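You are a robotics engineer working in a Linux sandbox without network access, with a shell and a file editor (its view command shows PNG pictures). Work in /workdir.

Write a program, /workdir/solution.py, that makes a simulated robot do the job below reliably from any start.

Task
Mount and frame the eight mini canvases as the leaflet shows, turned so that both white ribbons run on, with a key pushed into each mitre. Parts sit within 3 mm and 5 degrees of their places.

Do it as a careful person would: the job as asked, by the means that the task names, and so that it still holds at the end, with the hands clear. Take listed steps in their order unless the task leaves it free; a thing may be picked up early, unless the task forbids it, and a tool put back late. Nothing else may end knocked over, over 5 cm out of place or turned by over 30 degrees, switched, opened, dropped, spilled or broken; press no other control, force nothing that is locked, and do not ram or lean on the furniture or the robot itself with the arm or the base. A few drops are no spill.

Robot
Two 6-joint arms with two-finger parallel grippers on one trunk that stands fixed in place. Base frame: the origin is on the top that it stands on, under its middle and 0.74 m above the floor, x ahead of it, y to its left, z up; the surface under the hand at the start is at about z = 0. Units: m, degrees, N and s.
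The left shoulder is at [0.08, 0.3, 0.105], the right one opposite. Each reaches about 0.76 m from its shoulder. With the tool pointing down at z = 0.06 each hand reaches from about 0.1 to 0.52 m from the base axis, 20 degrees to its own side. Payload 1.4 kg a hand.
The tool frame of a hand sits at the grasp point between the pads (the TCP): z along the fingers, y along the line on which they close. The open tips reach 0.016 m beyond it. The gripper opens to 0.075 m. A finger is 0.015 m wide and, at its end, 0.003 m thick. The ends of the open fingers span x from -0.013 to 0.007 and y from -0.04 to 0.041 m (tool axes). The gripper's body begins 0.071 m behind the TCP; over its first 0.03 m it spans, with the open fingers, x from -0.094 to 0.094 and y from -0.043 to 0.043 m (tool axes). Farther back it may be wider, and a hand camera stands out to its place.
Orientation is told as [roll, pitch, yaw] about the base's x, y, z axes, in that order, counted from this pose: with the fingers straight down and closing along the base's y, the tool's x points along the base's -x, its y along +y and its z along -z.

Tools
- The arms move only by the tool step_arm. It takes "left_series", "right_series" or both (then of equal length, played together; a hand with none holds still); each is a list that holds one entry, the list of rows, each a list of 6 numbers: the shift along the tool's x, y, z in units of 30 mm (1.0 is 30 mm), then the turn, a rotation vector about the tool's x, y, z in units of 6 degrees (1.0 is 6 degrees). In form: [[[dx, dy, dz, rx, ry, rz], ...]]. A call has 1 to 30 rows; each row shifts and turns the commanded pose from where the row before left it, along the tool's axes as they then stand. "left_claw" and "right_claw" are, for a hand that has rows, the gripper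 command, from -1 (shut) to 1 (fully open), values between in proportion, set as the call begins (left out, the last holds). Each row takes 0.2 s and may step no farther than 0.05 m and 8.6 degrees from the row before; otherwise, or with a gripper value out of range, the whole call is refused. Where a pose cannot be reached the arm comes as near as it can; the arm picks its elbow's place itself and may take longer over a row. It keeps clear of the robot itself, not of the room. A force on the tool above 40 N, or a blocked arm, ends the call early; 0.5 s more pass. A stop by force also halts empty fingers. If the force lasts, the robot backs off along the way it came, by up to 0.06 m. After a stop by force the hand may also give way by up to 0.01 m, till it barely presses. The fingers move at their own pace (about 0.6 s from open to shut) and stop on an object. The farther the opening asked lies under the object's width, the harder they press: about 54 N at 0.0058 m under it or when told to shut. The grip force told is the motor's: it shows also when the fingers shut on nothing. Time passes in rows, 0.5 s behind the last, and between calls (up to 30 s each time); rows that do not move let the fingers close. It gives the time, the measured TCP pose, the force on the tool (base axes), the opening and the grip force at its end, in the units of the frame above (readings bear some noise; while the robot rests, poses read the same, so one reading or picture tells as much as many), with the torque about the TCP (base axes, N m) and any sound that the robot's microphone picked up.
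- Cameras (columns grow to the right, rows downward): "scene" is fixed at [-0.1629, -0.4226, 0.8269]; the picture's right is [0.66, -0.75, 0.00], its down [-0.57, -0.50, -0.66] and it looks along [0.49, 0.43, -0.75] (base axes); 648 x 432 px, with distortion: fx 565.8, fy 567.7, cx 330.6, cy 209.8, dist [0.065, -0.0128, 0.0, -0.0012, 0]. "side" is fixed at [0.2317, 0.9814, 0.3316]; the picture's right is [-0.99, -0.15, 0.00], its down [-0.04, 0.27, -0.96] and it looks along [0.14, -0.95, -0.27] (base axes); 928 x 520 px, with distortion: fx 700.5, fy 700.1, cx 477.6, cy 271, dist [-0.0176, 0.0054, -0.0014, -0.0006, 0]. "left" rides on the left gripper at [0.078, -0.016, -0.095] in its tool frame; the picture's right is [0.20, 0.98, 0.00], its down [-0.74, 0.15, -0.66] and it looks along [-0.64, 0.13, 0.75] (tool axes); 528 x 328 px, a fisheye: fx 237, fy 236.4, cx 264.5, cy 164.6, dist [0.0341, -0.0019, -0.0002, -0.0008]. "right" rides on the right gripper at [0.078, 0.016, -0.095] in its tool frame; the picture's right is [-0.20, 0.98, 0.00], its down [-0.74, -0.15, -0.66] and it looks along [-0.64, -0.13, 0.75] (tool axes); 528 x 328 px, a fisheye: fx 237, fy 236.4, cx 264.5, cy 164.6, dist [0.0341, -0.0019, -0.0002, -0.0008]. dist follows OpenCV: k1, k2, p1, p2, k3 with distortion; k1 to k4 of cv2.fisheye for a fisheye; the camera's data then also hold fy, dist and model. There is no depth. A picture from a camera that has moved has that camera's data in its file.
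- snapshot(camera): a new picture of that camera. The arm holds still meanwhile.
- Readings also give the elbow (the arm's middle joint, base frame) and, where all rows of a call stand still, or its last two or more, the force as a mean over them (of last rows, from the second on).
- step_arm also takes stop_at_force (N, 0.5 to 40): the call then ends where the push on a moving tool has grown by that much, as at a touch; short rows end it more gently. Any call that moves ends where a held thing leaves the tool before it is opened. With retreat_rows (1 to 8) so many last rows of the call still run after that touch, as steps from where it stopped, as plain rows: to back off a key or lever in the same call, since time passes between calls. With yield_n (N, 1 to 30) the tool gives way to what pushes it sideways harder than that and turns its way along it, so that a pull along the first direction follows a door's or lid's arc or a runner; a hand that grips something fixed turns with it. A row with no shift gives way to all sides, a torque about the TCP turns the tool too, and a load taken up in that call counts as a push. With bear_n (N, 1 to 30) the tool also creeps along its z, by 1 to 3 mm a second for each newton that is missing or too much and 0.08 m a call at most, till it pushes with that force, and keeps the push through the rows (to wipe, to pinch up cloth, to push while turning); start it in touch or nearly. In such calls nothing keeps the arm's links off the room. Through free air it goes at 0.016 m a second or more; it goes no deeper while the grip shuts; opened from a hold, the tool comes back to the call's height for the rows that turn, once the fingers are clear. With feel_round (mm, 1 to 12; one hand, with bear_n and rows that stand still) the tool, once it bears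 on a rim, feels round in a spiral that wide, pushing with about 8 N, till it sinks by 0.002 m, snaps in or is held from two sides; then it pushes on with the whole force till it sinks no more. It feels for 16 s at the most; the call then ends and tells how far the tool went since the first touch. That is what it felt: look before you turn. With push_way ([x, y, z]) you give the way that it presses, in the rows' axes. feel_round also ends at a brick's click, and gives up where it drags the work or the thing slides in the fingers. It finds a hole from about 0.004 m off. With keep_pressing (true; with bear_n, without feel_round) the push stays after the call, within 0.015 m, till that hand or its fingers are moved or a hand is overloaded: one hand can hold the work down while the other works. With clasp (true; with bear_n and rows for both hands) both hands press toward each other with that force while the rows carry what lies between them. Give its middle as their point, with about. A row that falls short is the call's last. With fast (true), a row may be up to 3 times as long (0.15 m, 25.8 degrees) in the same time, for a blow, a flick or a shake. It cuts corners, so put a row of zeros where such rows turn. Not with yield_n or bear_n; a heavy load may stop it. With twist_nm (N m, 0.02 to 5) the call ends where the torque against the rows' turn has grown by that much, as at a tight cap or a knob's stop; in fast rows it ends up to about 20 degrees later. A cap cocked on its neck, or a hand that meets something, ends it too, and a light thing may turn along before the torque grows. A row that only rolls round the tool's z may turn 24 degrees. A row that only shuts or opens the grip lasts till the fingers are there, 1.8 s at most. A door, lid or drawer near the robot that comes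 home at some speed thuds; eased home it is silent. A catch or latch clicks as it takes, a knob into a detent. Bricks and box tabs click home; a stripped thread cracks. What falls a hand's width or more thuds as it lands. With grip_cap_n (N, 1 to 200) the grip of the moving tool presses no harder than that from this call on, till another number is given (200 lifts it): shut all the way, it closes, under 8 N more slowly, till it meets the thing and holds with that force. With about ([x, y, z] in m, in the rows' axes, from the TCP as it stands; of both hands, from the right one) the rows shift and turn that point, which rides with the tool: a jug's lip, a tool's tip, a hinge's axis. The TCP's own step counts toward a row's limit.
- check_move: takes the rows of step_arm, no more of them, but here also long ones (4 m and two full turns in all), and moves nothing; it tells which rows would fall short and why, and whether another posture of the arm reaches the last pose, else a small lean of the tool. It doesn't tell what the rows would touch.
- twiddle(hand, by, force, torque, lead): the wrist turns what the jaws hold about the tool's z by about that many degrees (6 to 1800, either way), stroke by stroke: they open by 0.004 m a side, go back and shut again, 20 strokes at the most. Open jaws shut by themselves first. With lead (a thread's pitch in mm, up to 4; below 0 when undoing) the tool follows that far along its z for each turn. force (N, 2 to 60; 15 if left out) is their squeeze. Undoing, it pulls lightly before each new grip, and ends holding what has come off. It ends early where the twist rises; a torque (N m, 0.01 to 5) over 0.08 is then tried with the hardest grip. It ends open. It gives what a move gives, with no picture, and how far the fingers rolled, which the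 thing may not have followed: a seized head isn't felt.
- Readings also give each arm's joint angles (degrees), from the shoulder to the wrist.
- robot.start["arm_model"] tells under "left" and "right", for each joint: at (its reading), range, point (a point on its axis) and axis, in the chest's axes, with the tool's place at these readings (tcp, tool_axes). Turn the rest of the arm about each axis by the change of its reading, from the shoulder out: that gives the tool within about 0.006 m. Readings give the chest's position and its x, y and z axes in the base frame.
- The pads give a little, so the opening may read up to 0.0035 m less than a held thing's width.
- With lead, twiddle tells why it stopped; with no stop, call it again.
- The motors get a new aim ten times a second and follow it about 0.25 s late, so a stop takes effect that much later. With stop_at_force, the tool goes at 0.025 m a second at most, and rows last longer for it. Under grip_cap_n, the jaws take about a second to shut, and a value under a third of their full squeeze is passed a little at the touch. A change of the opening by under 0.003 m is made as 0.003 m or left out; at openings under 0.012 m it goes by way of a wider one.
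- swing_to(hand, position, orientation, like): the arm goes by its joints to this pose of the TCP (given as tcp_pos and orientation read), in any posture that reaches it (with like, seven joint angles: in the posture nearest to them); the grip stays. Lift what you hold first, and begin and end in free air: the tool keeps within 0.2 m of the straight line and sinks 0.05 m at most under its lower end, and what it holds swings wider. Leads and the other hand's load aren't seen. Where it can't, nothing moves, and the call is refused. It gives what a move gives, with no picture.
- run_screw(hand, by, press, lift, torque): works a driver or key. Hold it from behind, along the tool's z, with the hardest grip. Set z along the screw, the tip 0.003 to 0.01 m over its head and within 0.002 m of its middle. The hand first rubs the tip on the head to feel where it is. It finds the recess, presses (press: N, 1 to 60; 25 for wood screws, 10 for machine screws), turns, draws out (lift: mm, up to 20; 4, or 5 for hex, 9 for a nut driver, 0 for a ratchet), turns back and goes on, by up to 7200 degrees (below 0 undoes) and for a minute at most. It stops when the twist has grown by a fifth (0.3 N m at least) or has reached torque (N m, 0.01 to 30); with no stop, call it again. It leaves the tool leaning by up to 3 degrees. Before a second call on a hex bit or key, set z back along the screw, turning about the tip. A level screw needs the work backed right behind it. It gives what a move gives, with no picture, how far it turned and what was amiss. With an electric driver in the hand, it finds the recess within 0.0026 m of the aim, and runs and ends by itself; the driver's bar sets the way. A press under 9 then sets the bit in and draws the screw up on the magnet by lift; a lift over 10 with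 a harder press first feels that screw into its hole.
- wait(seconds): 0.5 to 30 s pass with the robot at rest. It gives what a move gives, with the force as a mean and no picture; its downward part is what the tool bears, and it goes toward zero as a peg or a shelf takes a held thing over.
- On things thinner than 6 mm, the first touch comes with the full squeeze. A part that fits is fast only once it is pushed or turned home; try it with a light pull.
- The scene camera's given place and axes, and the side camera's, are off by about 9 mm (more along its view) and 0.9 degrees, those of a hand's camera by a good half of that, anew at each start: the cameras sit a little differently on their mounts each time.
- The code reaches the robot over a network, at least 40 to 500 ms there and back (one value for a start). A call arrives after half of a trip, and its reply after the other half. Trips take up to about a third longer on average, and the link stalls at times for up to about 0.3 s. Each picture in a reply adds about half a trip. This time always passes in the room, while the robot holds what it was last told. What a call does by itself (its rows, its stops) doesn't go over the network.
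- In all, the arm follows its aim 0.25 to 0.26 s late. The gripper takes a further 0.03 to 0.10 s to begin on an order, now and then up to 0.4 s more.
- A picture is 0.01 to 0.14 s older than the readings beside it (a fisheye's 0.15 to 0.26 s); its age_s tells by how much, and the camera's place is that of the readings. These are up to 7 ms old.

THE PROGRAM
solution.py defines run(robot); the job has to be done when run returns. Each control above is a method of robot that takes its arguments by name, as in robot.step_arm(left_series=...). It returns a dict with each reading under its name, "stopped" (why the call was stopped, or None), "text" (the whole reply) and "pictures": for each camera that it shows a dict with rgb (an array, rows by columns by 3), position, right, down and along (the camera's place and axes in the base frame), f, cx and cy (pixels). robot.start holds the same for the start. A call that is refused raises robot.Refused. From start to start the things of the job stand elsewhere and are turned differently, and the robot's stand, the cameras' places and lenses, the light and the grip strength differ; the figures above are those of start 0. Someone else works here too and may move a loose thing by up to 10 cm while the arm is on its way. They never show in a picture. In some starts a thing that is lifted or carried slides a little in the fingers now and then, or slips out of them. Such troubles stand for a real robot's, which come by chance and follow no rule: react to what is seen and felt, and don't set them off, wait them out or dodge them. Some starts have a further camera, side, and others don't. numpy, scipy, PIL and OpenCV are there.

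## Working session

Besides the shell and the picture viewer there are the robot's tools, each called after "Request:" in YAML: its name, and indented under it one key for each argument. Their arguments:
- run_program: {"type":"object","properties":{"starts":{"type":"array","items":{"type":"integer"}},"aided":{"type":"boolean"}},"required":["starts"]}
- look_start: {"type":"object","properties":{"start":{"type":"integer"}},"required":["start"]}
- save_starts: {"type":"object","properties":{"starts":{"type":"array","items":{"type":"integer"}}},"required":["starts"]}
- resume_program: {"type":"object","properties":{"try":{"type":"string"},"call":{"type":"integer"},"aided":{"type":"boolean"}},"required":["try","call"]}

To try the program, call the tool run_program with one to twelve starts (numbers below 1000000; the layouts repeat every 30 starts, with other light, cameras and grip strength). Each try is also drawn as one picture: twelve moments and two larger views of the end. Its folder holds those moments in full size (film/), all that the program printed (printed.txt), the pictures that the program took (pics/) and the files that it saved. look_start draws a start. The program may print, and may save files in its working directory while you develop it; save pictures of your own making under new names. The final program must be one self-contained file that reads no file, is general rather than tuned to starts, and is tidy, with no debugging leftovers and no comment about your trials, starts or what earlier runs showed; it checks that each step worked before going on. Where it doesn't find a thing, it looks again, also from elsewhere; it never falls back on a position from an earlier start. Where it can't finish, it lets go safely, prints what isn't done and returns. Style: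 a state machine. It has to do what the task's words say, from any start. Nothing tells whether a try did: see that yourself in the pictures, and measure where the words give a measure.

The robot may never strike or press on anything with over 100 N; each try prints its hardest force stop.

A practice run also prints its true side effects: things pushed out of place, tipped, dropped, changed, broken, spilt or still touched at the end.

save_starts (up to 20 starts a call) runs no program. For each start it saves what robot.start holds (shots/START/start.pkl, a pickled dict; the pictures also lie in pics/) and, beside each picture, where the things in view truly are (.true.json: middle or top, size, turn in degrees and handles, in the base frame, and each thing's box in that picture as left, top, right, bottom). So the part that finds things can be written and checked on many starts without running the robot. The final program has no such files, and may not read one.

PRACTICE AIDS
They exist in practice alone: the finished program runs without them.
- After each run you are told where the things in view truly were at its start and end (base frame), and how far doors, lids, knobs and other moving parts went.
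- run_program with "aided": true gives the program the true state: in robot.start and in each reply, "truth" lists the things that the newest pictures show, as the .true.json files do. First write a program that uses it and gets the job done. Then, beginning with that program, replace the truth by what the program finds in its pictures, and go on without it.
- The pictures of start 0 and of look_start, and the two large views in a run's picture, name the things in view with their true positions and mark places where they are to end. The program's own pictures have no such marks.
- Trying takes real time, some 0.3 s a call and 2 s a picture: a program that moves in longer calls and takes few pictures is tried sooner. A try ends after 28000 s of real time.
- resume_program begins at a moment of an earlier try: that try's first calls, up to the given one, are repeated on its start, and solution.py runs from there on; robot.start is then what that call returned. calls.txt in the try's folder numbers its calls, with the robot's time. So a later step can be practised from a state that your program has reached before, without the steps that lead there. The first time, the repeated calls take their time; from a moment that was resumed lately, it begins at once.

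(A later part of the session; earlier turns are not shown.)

```bash
cd /workdir && cat src/j_views.py src/k_finder.py
```

```text
# --------------------------------------------------------------------------------------
# Looking the table over
# --------------------------------------------------------------------------------------

CELL = 0.005  # of maps of the table
COARSE = 3  # pixels to a ray, where a whole picture is foreseen
SURVEY_OPENING = 0.012
DRAG_LENGTH = 0.04


def grid(xs, ys, z=0.0):
    return np.stack([*np.meshgrid(xs, ys, indexing="ij"), np.full((len(xs), len(ys)), z)], -1)


def grown(mask, pixels):
    disc = cv2.getStructuringElement(cv2.MORPH_ELLIPSE, (2 * pixels + 1, 2 * pixels + 1))
    return cv2.dilate(mask.astype(np.uint8), disc) > 0


def balanced_hsv(rgb, table):
    """Hue, saturation and value of colours, in a light in which the table is white."""
    return cv2.cvtColor((rgb / table).astype(np.float32), cv2.COLOR_RGB2HSV)


def behind(eye, points, boxes, balls=np.zeros((0, 4))):
    """Which points are hidden from the eye by one of the boxes or balls."""
    lines, hidden = points - eye, np.zeros(len(points), bool)
    for T, half in boxes:
        start, along = apply(inv(T), eye), lines @ T[:3, :3] + 1e-12
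        a, b = (-start - half) / along, (half - start) / along
        hidden |= np.maximum(np.minimum(a, b).max(1), 0) < np.minimum(np.maximum(a, b).min(1), 1)
    centres = balls[:, :3] - eye
    ahead = unit(lines) @ centres.T
    return hidden | ((ahead > 0) & ((centres ** 2).sum(1) - ahead ** 2 < balls[:, 3] ** 2)).any(1)


class View:
    """A hand camera's picture and what it should show. The table is in sight where it is `clear`."""

    def __init__(self, scene, arm, picture):
        self.scene, self.arm, self.picture = scene, arm, picture
        picture.pose = arm.camera()
        pixels = picture.lattice(COARSE)
        self.rays = picture.rays(pixels.reshape(-1, 2))
        eye, rays = picture.pose[:3, 3], self.rays @ picture.pose[:3, :3].T
        points = eye + rays * (eye[2] / np.maximum(-rays[:, 2:], 1e-3))
        room, own = Room(scene, arm), arm_balls(arm, arm.q[None], np.zeros((0, 4)))[0]
        hidden = behind(eye, points, room.robot[::2] + room.robot[1:2], np.vstack([own[:8], room.other[0]]))
        hidden |= np.isfinite(look_along(picture.pose, self.rays, scene.hiding(arm)[:1])[0])
        hidden |= ~picture.inside(pixels.reshape(-1, 2)) | (np.linalg.norm(points - eye, axis=1) > 0.6)
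        self.past_robot = ~grown(self.enlarged(hidden), 2)
        if scene.board.pose is not None:
            hidden |= behind(eye, points, room.tall)
        self.clear = ~grown(self.enlarged(hidden), 2)
        self.renderings = {}
        soft = cv2.GaussianBlur(picture.rgb, (0, 0), 0.7)
        ground = soft[self.clear & self.enlarged(np.isinf(self.foreseen()[0]))]
        grey = ground[np.ptp(ground, axis=1) < 0.2 * ground.max(1)]
        self.hsv = balanced_hsv(soft, np.median(grey if len(grey) > 500 else soft.reshape(-1, 3), 0))

    def foreseen(self, but=None):
        """For each ray, the depth and the colour (hue, saturation, value) that the known things give."""
        depth, colours = np.full(len(self.rays), np.inf), np.zeros((len(self.rays), 3), np.float32)
        for body in self.scene.known():
            if body is not but:
                if body not in self.renderings:
                    self.renderings[body] = look_along(self.picture.pose, self.rays, [(body.shape, body.place())])
                nearer = self.renderings[body][0] < depth
                depth[nearer], colours[nearer] = (values[nearer] for values in self.renderings[body])
        return depth, balanced_hsv(colours[None], MATERIALS["table"][0])[0]

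    def enlarged(self, values):
        """From one value a ray to one a pixel."""
        width, height = self.picture.size
        values = values.reshape(-(-height // COARSE), -1, *values.shape[1:])
        return values.repeat(COARSE, 0).repeat(COARSE, 1)[:height, :width]

    def shows(self, points):
        return self.picture.lookup(self.picture.pixels(points), self.clear)

    def guess_board(self):
        """Where the table, as seen from above, looks most like the board, and how much so."""
        def tones(rgb):
            return np.sqrt(cv2.GaussianBlur(rgb, (0, 0), 0.8))

        plan = grid(*(np.arange(CELL / 2 - half, half, CELL) for half in (0.11, 0.175)))
        eye = shift(z=50)
        _, pattern = look_along(eye, unit(plan.reshape(-1, 3) - eye[:3, 3]), [(board_shape(), np.eye(4))])
        pattern, n = pattern.reshape(plan.shape), 110
        middle = self.picture.pose[:2, 3]
        points = grid(*(middle[:, None] + np.arange(-n, n + 1) * CELL), PLINTH_TOP)
        top, shown = self.picture.sample(self.picture.pixels(points)), self.shows(points)
        top[~shown] = np.median(self.picture.rgb[self.clear], 0)
        guesses = []
        for yaw in range(-88, 90, 4):
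            turned = cv2.warpAffine(top, cv2.getRotationMatrix2D((n, n), -yaw, 1), top.shape[:2],
                                    borderMode=cv2.BORDER_REPLICATE)
            scores = cv2.matchTemplate(tones(turned), tones(pattern), cv2.TM_CCOEFF_NORMED)
            best = np.unravel_index(scores.argmax(), scores.shape)
            offset = (best + (np.array(pattern.shape[:2]) - 1) / 2 - n) * CELL
            guesses.append((flat(*middle, yaw * DEG) @ shift(*offset), scores[best]))
        return max(guesses, key=lambda guess: guess[1])


def sharpness(eye, points):
    """How well things on the table show from the eye, from 0 to 1."""
    distance = np.linalg.norm(points - eye, axis=-1)
    return np.clip((0.52 - distance * np.sqrt(distance / eye[..., 2])) / 0.2, 0, 1)


class Survey:
    """Chooses the postures to look from. `wanted` tells how much each of the `spots` calls for a look."""

    def __init__(self, scene):
        self.scene = scene
        spots = grid(np.arange(-0.04, 0.8, 0.025), np.arange(-1, 1, 0.025)).reshape(-1, 3)
        reach = np.min([np.linalg.norm(spots - shoulder(arm.side), axis=1) for arm in scene.arms], 0)
        self.spots = spots[reach < 0.74]
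        self.wanted = np.zeros(len(self.spots))
        self.map = grid(np.arange(-0.05, 0.75, CELL), np.arange(-0.9, 0.9, CELL))
        self.bare = np.zeros(self.map.shape[:2], bool)
        self.leaflet_votes = np.zeros(len(LEAFLET_PLACES))
        self.outlooks = {arm: self.sample_outlooks(arm) for arm in scene.arms}

    def sample_outlooks(self, arm):
        """Random postures with the hand high and the camera looking down, and how well each shows each spot."""
        low, high = np.array([(-110, -35, 45, 40, 45, -112), (110, 50, 130, 85, 135, 112)]) * DEG
        q = np.random.default_rng(0).uniform(low, high, (8000, 6))
        balls, cameras = arm_balls(arm, q, hand_balls(FULL_OPENING, arm.side)), forward(q, arm.side) @ arm.mount
        good = ((balls[:, 8:, 2] - balls[:, 8:, 3]).min(1) > 0.08) & (cameras[:, 2, 2] < -0.68)
        q, cameras = q[good][:1200], cameras[good][:1200]
        lens = Picture(self.scene.robot.start["pictures"][arm.name])
        pixels = lens.lattice(1)
        depth, _ = look_along(arm.mount, lens.rays(pixels.reshape(-1, 2)), [(hand_shape(SURVEY_OPENING), np.eye(4))])
        clear = ~grown(np.isfinite(depth).reshape(pixels.shape[:2]) | ~lens.inside(pixels), 22)
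        return q, np.array([lens.lookup(lens.project(apply(inv(T), self.spots)), clear)
                            * sharpness(T[:3, 3], self.spots) for T in cameras], np.float32)

    def want(self, middle, radius, weight=1.0):
        """Calls for looks round a place."""
        wanted = weight * np.exp(-0.5 * (np.linalg.norm(self.spots[:, :2] - middle[:2], axis=1) / radius) ** 2)
        self.wanted = np.maximum(self.wanted, wanted * (box_distance(self.spots, bench_boxes(self.scene)) > 0))

    def move_on(self, arms):
        """Takes one of the arms to where its camera shows most of what is wanted, and returns it."""
        options = []
        for arm in arms:
            q, coverage = self.outlooks[arm]
            effort = abs(q - arm.q).max(1) + abs(self.scene.other(arm).q - PARKED).max()
            gains = coverage @ self.wanted / (1 + effort / (400 * DEG))
            gains *= Room(self.scene, arm, parked=True).gaps(q, FULL_OPENING) > 0.025
            options += [(gains[i], arm, i) for i in np.argsort(-gains)[:8]]
        for _, arm, i in sorted(options, key=lambda option: -option[0]):
            q, coverage = self.outlooks[arm]
            park(self.scene, self.scene.other(arm))
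            self.wanted *= 1 - 0.4 * coverage[i]
            coverage[i] = 0
            try:
                travel(self.scene, arm, q[i], SURVEY_OPENING)
                return arm
            except NoWay:
                continue
        raise NoWay

    def note(self, view):
        """Takes in what a view shows. Spots where something unexplained lies stay wanted."""
        picture, eye = view.picture, view.picture.pose[:3, 3]
        covered = view.enlarged(np.isfinite(view.foreseen()[0]))
        bare = (view.hsv[..., 1] < 0.13) & (abs(view.hsv[..., 2] - 1) < 0.55) & view.clear & ~covered
        settled = ~grown(~(bare | grown(covered, 4)), 2) & view.clear
        self.wanted *= 1 - 0.8 * picture.lookup(picture.pixels(self.spots), settled) * sharpness(eye, self.spots)
        self.bare |= picture.lookup(picture.pixels(self.map), bare) & (sharpness(eye, self.map) > 0.2)

    def note_leaflet(self, view):
        """Narrows down where the leaflet stands, by where its white margins could show against the table."""
        picture, plane = view.picture, self.scene.board.pose @ LEAFLET_PLANE
        for sign, place in itertools.product((1, -1), range(len(LEAFLET_PLACES))):
            edge = LEAFLET_PLACES[place] + sign * LEAFLET_HALF
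            points = grid(edge + sign * np.array([-7, -5, 5, 8, 12]) * MM, np.linspace(0.011, 0.07, 12))
            points = apply(plane, points[..., [2, 0, 1]])
            pixels = picture.pixels(points)
            if picture.lookup(pixels, view.past_robot).all() and np.linalg.norm(points[0, 0] - picture.pose[:3, 3]) < 0.42:
                tones = np.log(picture.sample(pixels).min(-1) + 5)
                steps = tones[:2].mean(0) - tones[2:].max(0)
                self.leaflet_votes[place] += np.clip((min(steps[:2].mean(), np.median(steps)) - 0.06) / 0.08, -0.5, 1)
        self.scene.leaflet_places = LEAFLET_PLACES[self.leaflet_votes > self.leaflet_votes.max() - 1.2]

    def free_among(self, part, poses, margin):
        """Those of the poses at which the part would be clear of all, and how much of the ground was not seen bare."""
        ground = grid(*(np.linspace(-half, half, int(half / 0.006) + 2) for half in np.add(part.size[:2], margin)))
        ground = apply(poses, ground.reshape(-1, 3)) + (0, 0, 0.002)
        cells = np.clip((ground - self.map[0, 0])[..., :2] / CELL + 0.5, 0, np.array(self.bare.shape) - 1).astype(int)
        under = box_distance(ground.reshape(-1, 3), [part.box()]).reshape(len(poses), -1) < 0.015
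        clutter = 1 - (self.bare[cells[..., 0], cells[..., 1]] | under).mean(1)
        room = Room(self.scene, self.scene.arms[0], [part])
        free = [i for i in np.flatnonzero(clutter < 0.2)[:900]
                if box_distance(ground[i], room.low + room.tall + room.robot).min() > 0][:350]
        return poses[free], 10 * clutter[free]

    def spots_beside(self, part):
        return self.free_among(part, np.array([shift(*way) @ part.pose for way in circle(DRAG_LENGTH)]), 0.005)

    def free_spots(self, part):
        """Poses at which a part could be set down. One that has toppled is set down so that it tips upright."""
        chance, n = np.random.default_rng(0), 6000
        poses, clutter = self.free_among(part, from_vectors(chance.uniform((0.08, -0.55, 0), (0.55, 0.55, 0), (n, 3)),
                                                            chance.uniform(-np.pi, np.pi, (n, 1)) * (0, 0, 1)), 0.018)
        if is_toppled(DOWN @ part.pose if part.holder else part.pose):
            tilts = turn(0, chance.choice((-20, 20, 160, 200), len(poses)) * DEG)
            poses = resting(poses @ tilts @ shift(z=-part.size[2] / 2), skin(part.shape, 150)[0], [])
        return poses, clutter
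# --------------------------------------------------------------------------------------
# Finding parts by their colours and silhouettes
# --------------------------------------------------------------------------------------

TINTS = {  # hue and its tolerance (degrees), least and most saturation, most brightness (the table's is 1)
    "purple": (267, 22, 0.22, 2, 9), "blue": (222, 18, 0.25, 2, 9), "teal": (182, 18, 0.25, 2, 9),
    "green": (112, 28, 0.22, 2, 9), "pink": (330, 18, 0.18, 2, 9), "red": (0, 11, 0.3, 2, 9),
    "orange": (22, 8, 0.4, 2, 9), "yellow": (53, 11, 0.3, 2, 9),
    "bar": (31.5, 7, 0.27, 0.68, 9), "key": (18, 12, 0.12, 0.52, 0.95),
}
FALLEN = spread(4, 6)  # the covariance of a part that may lie anyhow


def likeness(hsv, material, leeway=1.0):
    """How much colours are like a material's, from 0 to 1."""
    hue, tolerance, least, most, brightest = TINTS[material]
    tests = ((leeway * tolerance - abs(wrap(hsv[..., 0] - hue, 360))) / (0.6 * tolerance),
             (hsv[..., 1] - least) / 0.1, (leeway * most - hsv[..., 1]) / 0.1, (brightest - hsv[..., 2]) / 0.2)
    return np.clip(np.minimum.reduce(tests) + 0.5, 0, 1)


def resting(poses, points, boxes):
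    """The poses, raised or lowered till the points rest on the table or on level boxes."""
    points = apply(poses, points)
    ground = np.zeros(points.shape[:2])
    for T, half in boxes:
        over = (abs((points - T[:3, 3]) @ T[:3, :2]) < half[:2]).all(-1)
        ground = np.maximum(ground, over * (T[2, 3] + half[2]))
    poses[:, 2, 3] += (ground - points[..., 2]).max(1)
    return poses


class Finder:
    """Seeks one part in one view. `telling` marks the pixels where its colour would mean something."""

    def __init__(self, view, part):
        self.view, self.part, self.picture, self.scene = view, part, view.picture, view.scene
        self.depth, expected = view.foreseen(but=part)
        self.telling = view.clear & ~grown(view.enlarged(likeness(expected, part.material, 1.6) > 0.3), 3)
        self.like = likeness(view.hsv, part.material) * self.telling

    def cover(self, poses, count, margin=0.0):
        """For the silhouette at each pose: its area in the part's colour and its telling area, in pixels."""
        _, points, normals = skin(self.part.shape, count, margin)
        seen = inv(self.picture.pose) @ poses
        points, normals = apply(seen, points), normals @ seen[:, :3, :3].swapaxes(1, 2)
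        areas = np.maximum(-(points * normals).sum(-1), 0) / (points ** 2).sum(-1) ** 1.5 * self.picture.focal.prod()
        pixels = self.picture.project(points)
        return [(areas * self.picture.lookup(pixels, image)).sum(1) for image in (self.like, self.telling)]

    def overlap(self, T):
        """The shares of the silhouette, and of a rim round it, that have the part's colour."""
        (like, area), (wider_like, wider_area) = (np.ravel(self.cover(T[None], 3000, m)) for m in (0.0, 0.005))
        return like / (area + 10), (wider_like - like) / max(wider_area - area, 10)

    def patch(self, T, points):
        """The share of these points that tell anything, and the share of those that have the part's colour."""
        pixels = self.picture.pixels(apply(T, points.reshape(-1, 3)))
        telling, like = (self.picture.lookup(pixels, image) for image in (self.telling, self.like))
        return telling.mean(), like.sum() / max(telling.sum(), 1)

    def in_sight(self, T):
        """Whether enough of the part would show to tell what it is. Of a long bar one end will do."""
        points = skin(self.part.shape, 3000, 0.005)[1]
        ends = [self.patch(T, points[points[:, 0] * sign > 0.75 * self.part.size[0]])[0] > 0.55 for sign in (1, -1)]
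        shown = self.patch(T, points)[0]
        return shown > 0.55 and all(ends) or self.part.kind == "long bar" and shown > 0.68 and any(ends)

    def ends_there(self, T, least):
        """Whether the part's colour is seen to stop at so many of its ends, and to go on at none."""
        (x, y, height), stops = self.part.size, []
        for sign in (1, -1):
            patches = [self.patch(T, grid(sign * (x + np.linspace(0.002, 0.012, 5)), np.linspace(-y, y, 7), z))
                       for z in (0, height)]
            if any(shown > 0.5 for shown, _ in patches):
                stops.append(any(shown > 0.5 and like < 0.3 for shown, like in patches))
        return all(stops) and len(stops) >= least

    def is_gone(self):
        """Whether the part would show plainly where it is believed to be, and does not."""
        T, eye = self.part.pose, self.picture.pose[:3, 3]
        points = apply(T, skin(self.part.shape, 150)[1])
        pixels, distances = self.picture.pixels(points), np.linalg.norm(points - eye, axis=1)
        unhidden = self.picture.lookup(pixels, self.view.enlarged(self.depth)) > distances - 0.01
        plain = unhidden & self.picture.lookup(pixels, self.telling) & (distances < 0.3)
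        return plain.mean() > 0.6 and self.overlap(T)[0] < 0.2

    def agrees(self):
        """Whether the colours fit the believed pose."""
        inside, rim = self.overlap(self.part.pose)
        return inside > 0.2 and rim < 0.3 * inside and not (self.part.colour and self.ribbon_turn(self.part.pose))

    def blobs(self):
        """For each patch of the part's colour that could be it, the rays (base frame) through its pixels."""
        mask = cv2.morphologyEx((self.like > 0.5).astype(np.uint8), cv2.MORPH_CLOSE,
                                np.ones((9, 9) if self.part.colour else (1, 1), np.uint8))
        count, labels, stats, _ = cv2.connectedComponentsWithStats(mask)
        eye = self.picture.pose[:3, 3]
        for label in sorted(range(1, count), key=lambda i: -stats[i, cv2.CC_STAT_AREA])[:12]:
            rays = self.picture.rays(np.argwhere(labels == label)[:, ::-1]) @ self.picture.pose[:3, :3].T
            distances = eye[2] / np.maximum(-rays[:, 2], 0.1)
            size = (distances ** 2).sum() / self.picture.focal.prod() / (4 * self.part.size[0] * self.part.size[1])
            if len(rays) > 45 and 0.25 < size < 7 and np.median(distances) < 0.45:
                yield rays

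    def best_pose(self, rays, fallen):
        """The pose whose silhouette best covers a patch, found by random trials that narrow down."""
        chance, eye, (half, _, height) = np.random.default_rng(0), self.picture.pose[:3, 3], self.part.size
        count, n, centre = 160 if half > 0.05 else 90, 900 if fallen else 350, shift(z=height / 2)
        rays = rays[chance.integers(len(rays), size=(2, n))]
        ends = eye + rays * ((height / 2 + fallen * chance.uniform(0, 0.035, n) - eye[2]) / rays[..., 2])[..., None]
        along = ends[1] - ends[0]
        poses = from_vectors(ends.mean(0), np.arctan2(along[:, 1:2], along[:, :1]) * (0, 0, 1))
        poses = poses @ from_vectors(chance.normal(size=(n, 1)) * (0.25 * half, 0, 0), np.zeros((n, 3)))
        if fallen and self.part.kind == "key":
            poses = poses @ turn(0, chance.integers(2, size=n) * np.pi / 2)
        boxes = [box for box in Room(self.scene, self.view.arm, [self.part]).low
                 if fallen and box_distance(ends[0, :40], [box]).min() < half + 0.02]
        support = np.vstack(skin(self.part.shape, 150)[:2]) - centre[:3, 3]
        steps = np.array([0.12 * half + 0.002, 0.004, 0.004, fallen * (0.12 if half > 0.05 else 0.3), fallen * 0.005 / half, 0.005 / half])
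        for scale in (1.0, 0.7, 0.5, 0.3, 0.2, 0.1):
            poses = resting(poses, support, boxes)
            like, area = self.cover(poses @ inv(centre), count)
            best = poses[np.argsort(-(2 * like - area) / (like.max() + 1) + 4 * poses[:, 2, 3])[:10]]
            trials = chance.normal(size=(n // 2, 6)) * steps * scale
            trials[:, 5] += np.pi * (chance.random(n // 2) < 0.2)
            poses = np.vstack([best, best[chance.integers(10, size=n // 2)] @ from_vectors(trials[:, :3], trials[:, 3:])])
        return best[0] @ inv(centre)

    def ribbon_turn(self, T):
        """By how much a canvas's pose has to be turned to have its ribbon where it shows; None if that is unclear."""
        steps = np.linspace(-21, 21, 22)
        spots = grid(steps, steps, CANVAS_HEIGHT / MM)
        middle = np.polyval(np.polyfit((-25, 0, 25), RIBBONS[self.part.colour], 2), spots[..., 0])
        ribbon, scores = np.exp(-0.5 * ((spots[..., 1] - middle) / 3.5) ** 2), []
        for quarter in range(4):
            pixels = self.picture.pixels(apply(T @ turn(2, quarter * np.pi / 2), spots * MM))
            shown = self.picture.lookup(pixels, self.view.clear)
            if shown.mean() < 0.6:
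                return None
            scores.append(np.corrcoef(ribbon[shown], -self.picture.lookup(pixels, self.view.hsv)[shown][:, 1])[0, 1])
        second, best = np.sort(scores)[-2:]
        return np.argmax(scores) * np.pi / 2 if best > 0.5 and best > second + 0.15 else None

    def fitted(self, T, covariance):
        """The pose that the picture's edges give near T, and the share of the outline that they confirm."""
        self.part.assume(T, covariance)
        _, fit = self.scene.match(self.view.arm, self.picture, [self.part])
        self.part.pose = None
        return fit.pose(), fit.shares[0]

    def is_convincing(self, T, share, level, in_sight):
        inside, rim = self.overlap(T)
        ends = in_sight * (1 if self.part.kind == "long bar" else 2)
        if self.part.material == "bar" and not (inside > (0.88 if level else 0.75) and self.ends_there(T, ends)):
            return False
        if self.part.material == "bar" and not level and share > 0.68:
            return True
        if level and box_distance(apply(T, [(0, 0, 0.005)]), Room(self.scene, self.view.arm).low)[0] < 0:
            return False
        return inside > 0.55 and rim < (0.2 if self.part.kind == "key" else 0.35) and share > (0.7 if level else 0.55)

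    def candidates(self, fallen):
        """A fallen bar may lie among others, so that only its edges tell where it ends."""
        is_bar = self.part.material == "bar"
        for rays in self.blobs():
            T, covariance = self.best_pose(rays, fallen), FALLEN
            (inside, rim), in_sight, level = self.overlap(T), self.in_sight(T), lies_flat(T)
            if inside < 0.55 or rim > 0.6 or not (in_sight or fallen and is_bar):
                continue
            if level:
                T, covariance = flat(*T[:2, 3], yaw_of(T)), lying(3, 0.3 / self.part.size[0] ** 0.7)
            guesses = [T @ flat(slide, 0, flip) for flip in (0, np.pi)[:1 + is_bar]
                       for slide in ((0,) if in_sight else np.arange(-0.036, 0.04, 0.012))]
            T, share = max((self.fitted(guess, covariance) for guess in guesses), key=lambda fit: fit[1])
            angle = self.ribbon_turn(T) if self.part.colour else 0
            if angle is not None and self.is_convincing(T, share, level, in_sight):
                yield T @ turn(2, angle), covariance, share

    def find(self, fallen=False):
        """Tells whether the view shows the part; if so, the belief takes it in."""
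        self.part.pose = None
        found = max(self.candidates(fallen), key=lambda candidate: candidate[2], default=None)
        if found:
            self.part.assume(*found[:2])
            self.scene.observe(self.view.arm, self.picture, [self.part], least=0.4)
        return found is not None
```

```bash
cd /workdir && cat src/d_shapes.py src/e_arm.py
```

```text
# --------------------------------------------------------------------------------------
# The kit and the hand as solid models. A part's origin is the middle of its underside
# --------------------------------------------------------------------------------------

BOARD_HALF, BOARD_TOP = (0.095, 0.160), 0.014
JIG_HALF, JIG_TOP, CLEAT_TOP, CLEAT_WIDTH = (0.1063, 0.1712), 0.0053, 0.0126, 0.0098
PLINTH_HALF, PLINTH_TOP, BLOCK_HALF, BLOCK_TOP = 0.021, 0.0223, 0.0161, 0.0293
DOWEL_RADIUS, DOWEL_TOP = 0.004, 0.031
BLOCKS = list(itertools.product((0.0325, -0.0325), (0.0975, 0.0325, -0.0325, -0.0975)))
DOWELS = [(a * x, b * y) for x, y in ((0.0825, 0.090), (0.035, 0.1475)) for a in (1, -1) for b in (1, -1)]
FRAME_HALF = (0.0825, 0.1475)  # to the bars' middle lines
BAR_MITRE = {"long bar": 0.147, "short bar": 0.082}  # from a bar's middle to that of a mitre
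BAR_HALF_WIDTH, BAR_HEIGHT, MITRE_GAP, HOLE_RADIUS = 0.01292, 0.01985, 0.00013, 0.00456
BAR_HALF_LENGTH = {"long bar": 0.160, "short bar": 0.095}
BAR_HOLE = {"long bar": 0.090, "short bar": 0.035}
SLOT_INSET = 0.00405  # from the middle of a mitre toward the frame's inside
SLOT_HALF, SLOT_WAIST, SLOT_FLOOR = (0.0122, 0.0070), 0.0037, 0.010
CANVAS_HALF, CANVAS_HEIGHT, CANVAS_SEAT = 0.0248, 0.0154, 0.022
KEY_HALF, KEY_WAIST, KEY_HEIGHT = (0.01187, 0.0064), 0.0035, 0.0178

# The leaflet leans back behind the board (board's axes). Where it stands along that plane has to be seen.
LEAFLET_PLANE, LEAFLET_HALF, LEAFLET_LENGTH = shift(0.227) @ turn(1, 30 * DEG), 0.21, 0.306
LEAFLET_PLACES = np.arange(-0.15, 0.1, 0.004)

# The leaflet's picture, seen from the robot: the far row, then the near one, from left to right.
# With each colour, how far its ribbon runs off the canvas's x axis at one edge, the middle and the other edge (mm).
RIBBONS = {"purple": (-17, -6, 8), "blue": (15, 15, 11), "teal": (2, -12, -16), "green": (-15, -7, 7),
           "pink": (-15, -10, 3), "red": (13, 14, 13), "orange": (4, -10, -15), "yellow": (-14, -4, 10)}
COLOURS = list(RIBBONS)

# Cross-sections of a finger: height, front edge, back edge, inner face, outer face (tool axes).
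FINGER = np.array([(16, 7, -4.4, 0.2, 2.76), (6.2, 6.9, -13.5, 0.06, 4.57), (-11, 7, -28.8, 0.94, 7.56),
                   (-43, 7, -58, 2.96, 20.9), (-64, 7, -62, 3.5, 24)]) * MM
FINGER_TIP = 0.016
FULL_OPENING = 0.075


def seats(kind, colour=None):
    """The places, in the board's axes, that such a part may take."""
    if kind == "canvas":
        return [flat(*BLOCKS[COLOURS.index(colour)], -90 * DEG, CANVAS_SEAT)]
    if kind == "long bar":
        return [flat(a * FRAME_HALF[0], 0, -a * 90 * DEG, BOARD_TOP) for a in (1, -1)]
    if kind == "short bar":
        return [flat(0, b * FRAME_HALF[1], (1 - b) * 90 * DEG, BOARD_TOP) for b in (1, -1)]
    x, y = np.add(FRAME_HALF, (BAR_MITRE["short bar"], BAR_MITRE["long bar"])) / 2 - SLOT_INSET * np.sqrt(0.5)
    return [flat(a * x, b * y, -a * b * 45 * DEG + flip, BOARD_TOP + SLOT_FLOOR)
            for a in (1, -1) for b in (1, -1) for flip in (0, np.pi)]


@functools.cache
def board_shape():
    shape = Shape()
    shape.prism(rectangle(*BOARD_HALF), JIG_TOP, BOARD_TOP, "board")
    shape.ring(rectangle(*BOARD_HALF), BOARD_TOP, 8 * MM)
    for x, y in BLOCKS:
        shape.prism(rectangle(PLINTH_HALF, PLINTH_HALF, x, y), BOARD_TOP, PLINTH_TOP, "board", 14 * MM)
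        shape.prism(rectangle(BLOCK_HALF, BLOCK_HALF, x, y), PLINTH_TOP, BLOCK_TOP, "pale", 8 * MM)
    for x, y in DOWELS:
        shape.prism(circle(DOWEL_RADIUS, x, y), BOARD_TOP, DOWEL_TOP - MM, "dowel")
        shape.ring(circle(DOWEL_RADIUS, x, y), BOARD_TOP, 5 * MM)
        shape.uprights(circle(DOWEL_RADIUS, x, y), BOARD_TOP, DOWEL_TOP - MM, 5 * MM)
    shape.prism(rectangle(*JIG_HALF), 0, JIG_TOP, "pale", 30 * MM)
    half = CLEAT_WIDTH / 2
    for a in (1, -1):
        for cleat in (rectangle(half, 0.120, a * (JIG_HALF[0] - half)),
                      rectangle(0.060, half, 0, a * (JIG_HALF[1] - half))):
            shape.prism(cleat, JIG_TOP, CLEAT_TOP, "pale")
            shape.ring(cleat, CLEAT_TOP, 25 * MM)
    return shape


@functools.cache
def bar_shape(kind):
    """A mitred bar along x, with its outer edge at +y, two holes and half a slot in each mitre."""
    shape, width = Shape(), BAR_HALF_WIDTH
    along, inward = unit(np.array([1.0, 1.0])), unit(np.array([-1.0, 1.0]))
    middle = np.array([BAR_MITRE[kind], 0])
    face, slot = middle + MITRE_GAP * inward, middle - SLOT_INSET * along
    neck, back = slot + MITRE_GAP * inward, slot + SLOT_HALF[0] * inward
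    end = np.array([(face[0] - face[1] - width, -width), neck - SLOT_WAIST * along, back - SLOT_HALF[1] * along,
                    back + SLOT_HALF[1] * along, neck + SLOT_WAIST * along, (face[0] - face[1] + width, width)])
    plain = end[2, 0]
    shape.prism(rectangle(plain, width), 0, BAR_HEIGHT, "bar")
    for sign in (1, -1):
        for piece in ([(plain, -width), *end[:3]], [end[2], end[3], (end[3, 0], width), (plain, width)],
                      [*end[3:], (end[3, 0], width)]):
            shape.prism(np.array(piece) * (sign, 1), 0, BAR_HEIGHT, "bar")
        shape.prism(end[1:5] * (sign, 1), 0, SLOT_FLOOR, "bar")
        corners = end * (sign, 1)
        for a, b in itertools.pairwise(corners):
            shape.edge((*a, BAR_HEIGHT), (*b, BAR_HEIGHT), 2 * MM)
        shape.edge((*corners[0], 0), (*corners[-1], 0), 4 * MM)
        shape.uprights(corners[[0, -1]], 0, BAR_HEIGHT, 4 * MM)
        hole = circle(HOLE_RADIUS, sign * BAR_HOLE[kind])
        shape.prism(hole, BAR_HEIGHT - 0.1 * MM, BAR_HEIGHT + 0.01 * MM, "hole")
        shape.ring(hole, BAR_HEIGHT, 5 * MM)
    for (x, y), z in itertools.product(end[[0, -1]], (0, BAR_HEIGHT)):
        shape.edge((-x, y, z), (x, y, z), 6 * MM)
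    shape.landmarks = np.flatnonzero(np.hypot(abs(shape.points[:, 0]) - BAR_HOLE[kind], shape.points[:, 1]) < 0.006)
    return shape


@functools.cache
def canvas_shape(colour):
    shape = Shape()
    shape.prism(rectangle(CANVAS_HALF, CANVAS_HALF), 0, CANVAS_HEIGHT, colour, 4 * MM)
    return shape


@functools.cache
def key_shape():
    shape, (x, y) = Shape(), KEY_HALF
    outline = np.array([(x, y), (0, KEY_WAIST), (-x, y), (-x, -y), (0, -KEY_WAIST), (x, -y)])
    shape.prism(outline[[0, 1, 4, 5]], 0, KEY_HEIGHT, "key")
    shape.prism(outline[1:5], 0, KEY_HEIGHT, "key")
    shape.ring(outline, 0, 2.5 * MM)
    shape.ring(outline, KEY_HEIGHT, 2.5 * MM)
    shape.uprights(outline, 0, KEY_HEIGHT, 3 * MM)
    return shape


@functools.cache
def shade_shape():
    """The floor of a slot, as it looks under a key."""
    shape = Shape()
    shape.prism(rectangle(0.016, 0.012), 0, 0.2 * MM, "shade")
    return shape


@functools.cache
def hand_shape(opening):
    shape = Shape()
    for sign in (1, -1):
        levels = np.array([[(front, inner, z), (front, outer, z), (back, outer, z), (back, inner, z)]
                           for z, front, back, inner, outer in FINGER])
        levels = (levels + (0, opening / 2, 0)) * (1, sign, 1)
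        for lower, upper in itertools.pairwise(levels):
            shape.solid(np.vstack([lower, upper]), "finger")
        for level, corner in itertools.product(range(3), (0, 1, 3)):
            shape.edge(levels[level, corner], levels[level + 1, corner], 3 * MM if level else 2 * MM)
        shape.edge(levels[0, 0], levels[0, 1], 0.7 * MM)
    shape.solid(list(itertools.product((-0.094, 0.009), (-0.065, 0.065), (-0.058, -0.075))), "finger")
    return shape


# --------------------------------------------------------------------------------------
# An arm: where its tool truly is, and how to drive its soft, sticky joints
# --------------------------------------------------------------------------------------

BACKLASH = np.array([0.17, 0.07, 0.04, 0.07, 0.14, 0.08]) * DEG
FLEX = np.array([0, 0.06, 0, 0.35, 0.8, 0]) * DEG  # beyond the encoders, per N m
DRIFT = spread(0.45, 0.11)  # what the calibration leaves over; it changes with the posture
NUDGE_YIELD = np.array([0.8, 1.0, 1.0, 0.8, 0.65, 0.9])  # how much of a push beyond the friction is followed
READING_NOISE = spread(0.08, 0.06)
ROW_SHIFT, ROW_TURN = 0.048, 8.3 * DEG


class Interrupted(Exception):
    """A move was stopped or refused."""


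class NoWay(Interrupted):
    """No clear way to a place was found; nothing has moved."""


class Arm:
    """`q` are the joints as read, `command` those that the motors were last told.

    The true tool pose follows from the readings by the calibration `state`: joint offsets,
    then small motions of the arm's foot, of the tool, and a drift that fades as the arm moves.
    """

    def __init__(self, robot, name, belief):
        self.robot, self.name, self.belief = robot, name, belief
        self.side = 1 if name == "left" else -1
        self.state = np.zeros(24)
        self.state[[8, 10, 12, 14, 16]] = -1.8 * MM, -1.0 * DEG, -1.1 * MM, -1.3 * MM, -0.2 * DEG
        self.slack = np.zeros(6)
        self.trailing, self.breakaway = np.ones((2, 6)), np.ones((2, 6))
        self.read(robot.start)
        self.command = self.q
        self.load, self.load_width = None, 0.0
        self.nominal_mount = inv(forward(self.q, self.side)) @ Picture(robot.start["pictures"][name]).pose
        self.mount = self.nominal_mount
        prior = block_diag(np.diag((np.array([0.5, 0.4, 0.4, 3, 1.6, 2.6]) * DEG) ** 2),
                           spread((5, 5, 2.5), (0.2, 0.35, 0.01)), spread(0.4, 0.15), DRIFT)
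        tie = np.eye(24)
        tie[6:9, :6] = -jacobian(self.q, self.side)[:3]
        belief.add(self, tie @ prior @ tie.T)

    def read(self, reply):
        rotation = Rotation.from_euler("xyz", reply[self.name + "_orientation"], degrees=True).as_matrix()
        told = np.delete(reply[self.name + "_joint angles"], 2) * DEG
        T = forward(told, self.side)
        gap = np.r_[reply[self.name + "_tcp_pos"] - T[:3, 3], to_vector(pose(rotation=rotation) @ DOWN @ inv(T))[3:]]
        rates = jacobian(told, self.side)
        self.q = told + rates.T @ np.linalg.solve(rates @ rates.T + READING_NOISE / (0.04 * DEG) ** 2, gap)
        self.opening = reply[self.name + "_grip_width"]
        self.force = np.array(reply[self.name + "_ft_force"])

    def finger_gap(self):
        return self.load_width if self.load else max(self.opening, 0)

    def has_dropped(self):
        return self.load is not None and self.opening < self.load_width - 0.005

    # Calibration

    def correct(self, change):
        self.state += change

    def foot(self):
        return pose(shoulder(self.side)) @ from_vector(self.state[6:12]) @ pose(-shoulder(self.side))

    def bend(self, q):
        return self.state[:6] + self.slack + FLEX * weight_torques(q, self.side)

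    def tool(self, q=None):
        """The true tool pose at these readings (the present ones if none are given)."""
        q = self.q if q is None else q
        return self.foot() @ forward(q + self.bend(q), self.side) @ from_vector(self.state[12:18] + self.state[18:])

    def joints(self, T):
        """The readings at which the tool is truly at T (..., 4, 4)."""
        q = backward(inv(self.foot()) @ T @ inv(from_vector(self.state[12:18] + self.state[18:])), self.side)
        return q - self.bend(q - self.state[:6])

    def camera(self, q=None):
        return self.tool(q) @ self.mount

    def sensitivity(self):
        """How the tool moves, in its own axes, with each number of the calibration."""
        T = self.tool()
        to_tool = block_diag(T[:3, :3].T, T[:3, :3].T)
        return np.hstack([to_tool @ jacobian(self.q + self.state[:6], self.side),
                          carry_over(inv(T) @ pose(shoulder(self.side))), np.eye(6), np.eye(6)])

    # Driving

    def friction(self, q):
        """How far each joint trails its command."""
        band = np.tile(np.array([0.42, 0.35, 1.15, 1.3, 1.05, 0.88]) * DEG, np.shape(q)[:-1] + (1,))
        band[..., 1] += 0.14 * DEG * abs(weight_torques(q, self.side)[..., 1])
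        return band

    def send(self, commands, opening=None):
        """Plays joint commands, one a row; steps that are too long take several rows."""
        rows, before = [], self.q
        for start, end in itertools.pairwise([self.command, *commands]):
            step = to_vector(inv(forward(start, self.side)) @ forward(end, self.side))
            n = int(max(np.linalg.norm(step[:3]) / ROW_SHIFT, np.linalg.norm(step[3:]) / ROW_TURN)) + 1
            for a, b in itertools.pairwise(np.linspace(start, end, n + 1)):
                step = to_vector(inv(forward(a, self.side)) @ forward(b, self.side))
                rows.append(np.r_[step[:3] / 0.03, step[3:] / (6 * DEG)].tolist())
        options = {} if opening is None else {self.name + "_claw": float(min(2 * opening / FULL_OPENING - 1, 1))}
        for first in range(0, len(rows), 30):
            try:
                reply = self.robot.step_arm(**{self.name + "_series": [rows[first:first + 30]]}, **options)
            except self.robot.Refused as refusal:
                self.resume()
                raise Interrupted(str(refusal)) from refusal
            self.read(reply)
            if reply["stopped"] or "out of reach" in reply["text"] or self.has_dropped():
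                self.moved(before)
                self.resume()
                raise Interrupted(reply["stopped"] or "the arm fell short or lost its load")
        self.command = commands[-1]
        self.moved(before)

    def moved(self, before):
        travel, drift = self.q - before, slice(self.block.stop - 6, self.block.stop)
        slack, self.slack = self.slack, np.clip(self.slack - travel, -BACKLASH, BACKLASH)
        kept = 0.97 * np.exp(-np.linalg.norm(travel) / (40 * DEG))
        self.state[18:] *= kept
        self.belief.fade(drift, kept, DRIFT)
        play = self.sensitivity()[:, :6] * np.minimum(0.4 * abs(travel) + 0.2 * abs(self.slack - slack), 0.4 * BACKLASH)
        self.belief.covariance[drift, drift] += play @ play.T

    def follow(self, waypoints, pace=1.0, opening=None, free=True):
        """Goes through joint waypoints, each joint's command leading by its friction, and eases to a stop."""
        path = np.array([self.q, *waypoints])
        if np.isnan(path).any():
            raise NoWay
        tools = forward(path, self.side)
        shifts = np.linalg.norm(np.diff(tools[:, :3, 3], axis=0), axis=1) / 0.036
        turns = abs(np.diff(path, axis=0) / (np.array([6, 5, 6, 6, 6, 7.4]) * DEG)).max(1)
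        rows = np.r_[0, np.cumsum(np.maximum(shifts, turns) / pace + 1e-6)]
        times = np.linspace(0, 1, int(np.ceil(rows[-1] * 1.15)) + 2)[1:]
        ramp = min(0.5, 2.0 / len(times))
        progress = np.where(times < 1 - ramp, times, 1 - ramp / 2 - (1 - times) ** 2 / (2 * ramp)) / (1 - ramp / 2)
        path = np.stack([np.interp(progress * rows[-1], rows, joint) for joint in path.T], 1)
        lead, slack, leads = np.zeros(6), self.slack, []
        for step in np.diff(np.vstack([self.q, path]), axis=0):
            lead = np.clip(lead + step / (0.2 * DEG), -1, 1)
            slack = np.clip(slack - step, -BACKLASH, BACKLASH)
            leads.append(lead)
        band = self.friction(path)
        commands = path + leads * band * np.where(np.array(leads) > 0, *self.trailing)
        commands = np.clip(commands, JOINT_LOW + 0.3 * DEG, JOINT_HIGH - 0.3 * DEG)
        self.send([*commands, commands[-1]], opening)
        self.slack = slack
        if free:
            for way, sign in enumerate((1, -1)):
                trailed = np.clip(sign * (self.command - self.q) / band[-1], 0.3, 1.8)
                self.trailing[way] += 0.25 * (lead * sign == 1) * (trailed - self.trailing[way])

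    def nudge(self, change):
        """Moves joints by a fraction of their friction, with a short push; it learns how hard that has to be."""
        before, band, signs = self.q, self.friction(self.q), np.sign(change)
        push = signs * (band * np.where(change > 0, *self.breakaway) + abs(change) / NUDGE_YIELD)
        self.send([before, before + push, before + push, before])
        missing = signs * (change - (self.q - before)) / NUDGE_YIELD / band
        for way, sign in enumerate((1, -1)):
            self.breakaway[way] += (signs == sign) * np.clip(0.5 * missing, -0.08, 0.12)
        self.breakaway = np.clip(self.breakaway, 0.6, 1.7)

    def line(self, T, start=None):
        """Joint waypoints along the straight way to the true tool pose T."""
        start = self.tool() if start is None else start
        step = to_vector(inv(start) @ T)
        n = int(np.linalg.norm(step[:3]) / 0.008 + np.linalg.norm(step[3:]) / (5 * DEG)) + 1
        return self.joints(np.array([start @ from_vector(step * (i + 1) / n) for i in range(n)]))

    def glide(self, T, pace=0.5, opening=None, free=True):
        self.follow(self.line(T), pace, opening, free)

    def set_fingers(self, opening):
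        """Moves the fingers while the joints rest without strain."""
        self.send([self.q] * 3, opening)

    def resume(self):
        """Sets the motors' command, which is not told and which rows only add to, to where the arm is."""
        T, self.command = forward(self.q, self.side), self.q
        angles = Rotation.from_matrix((T @ DOWN)[:3, :3]).as_euler("xyz", degrees=True)
        with contextlib.suppress(self.robot.Refused):
            self.read(self.robot.swing_to(hand=self.name, position=T[:3, 3].tolist(), orientation=angles.tolist()))
            self.moved(self.command)
```

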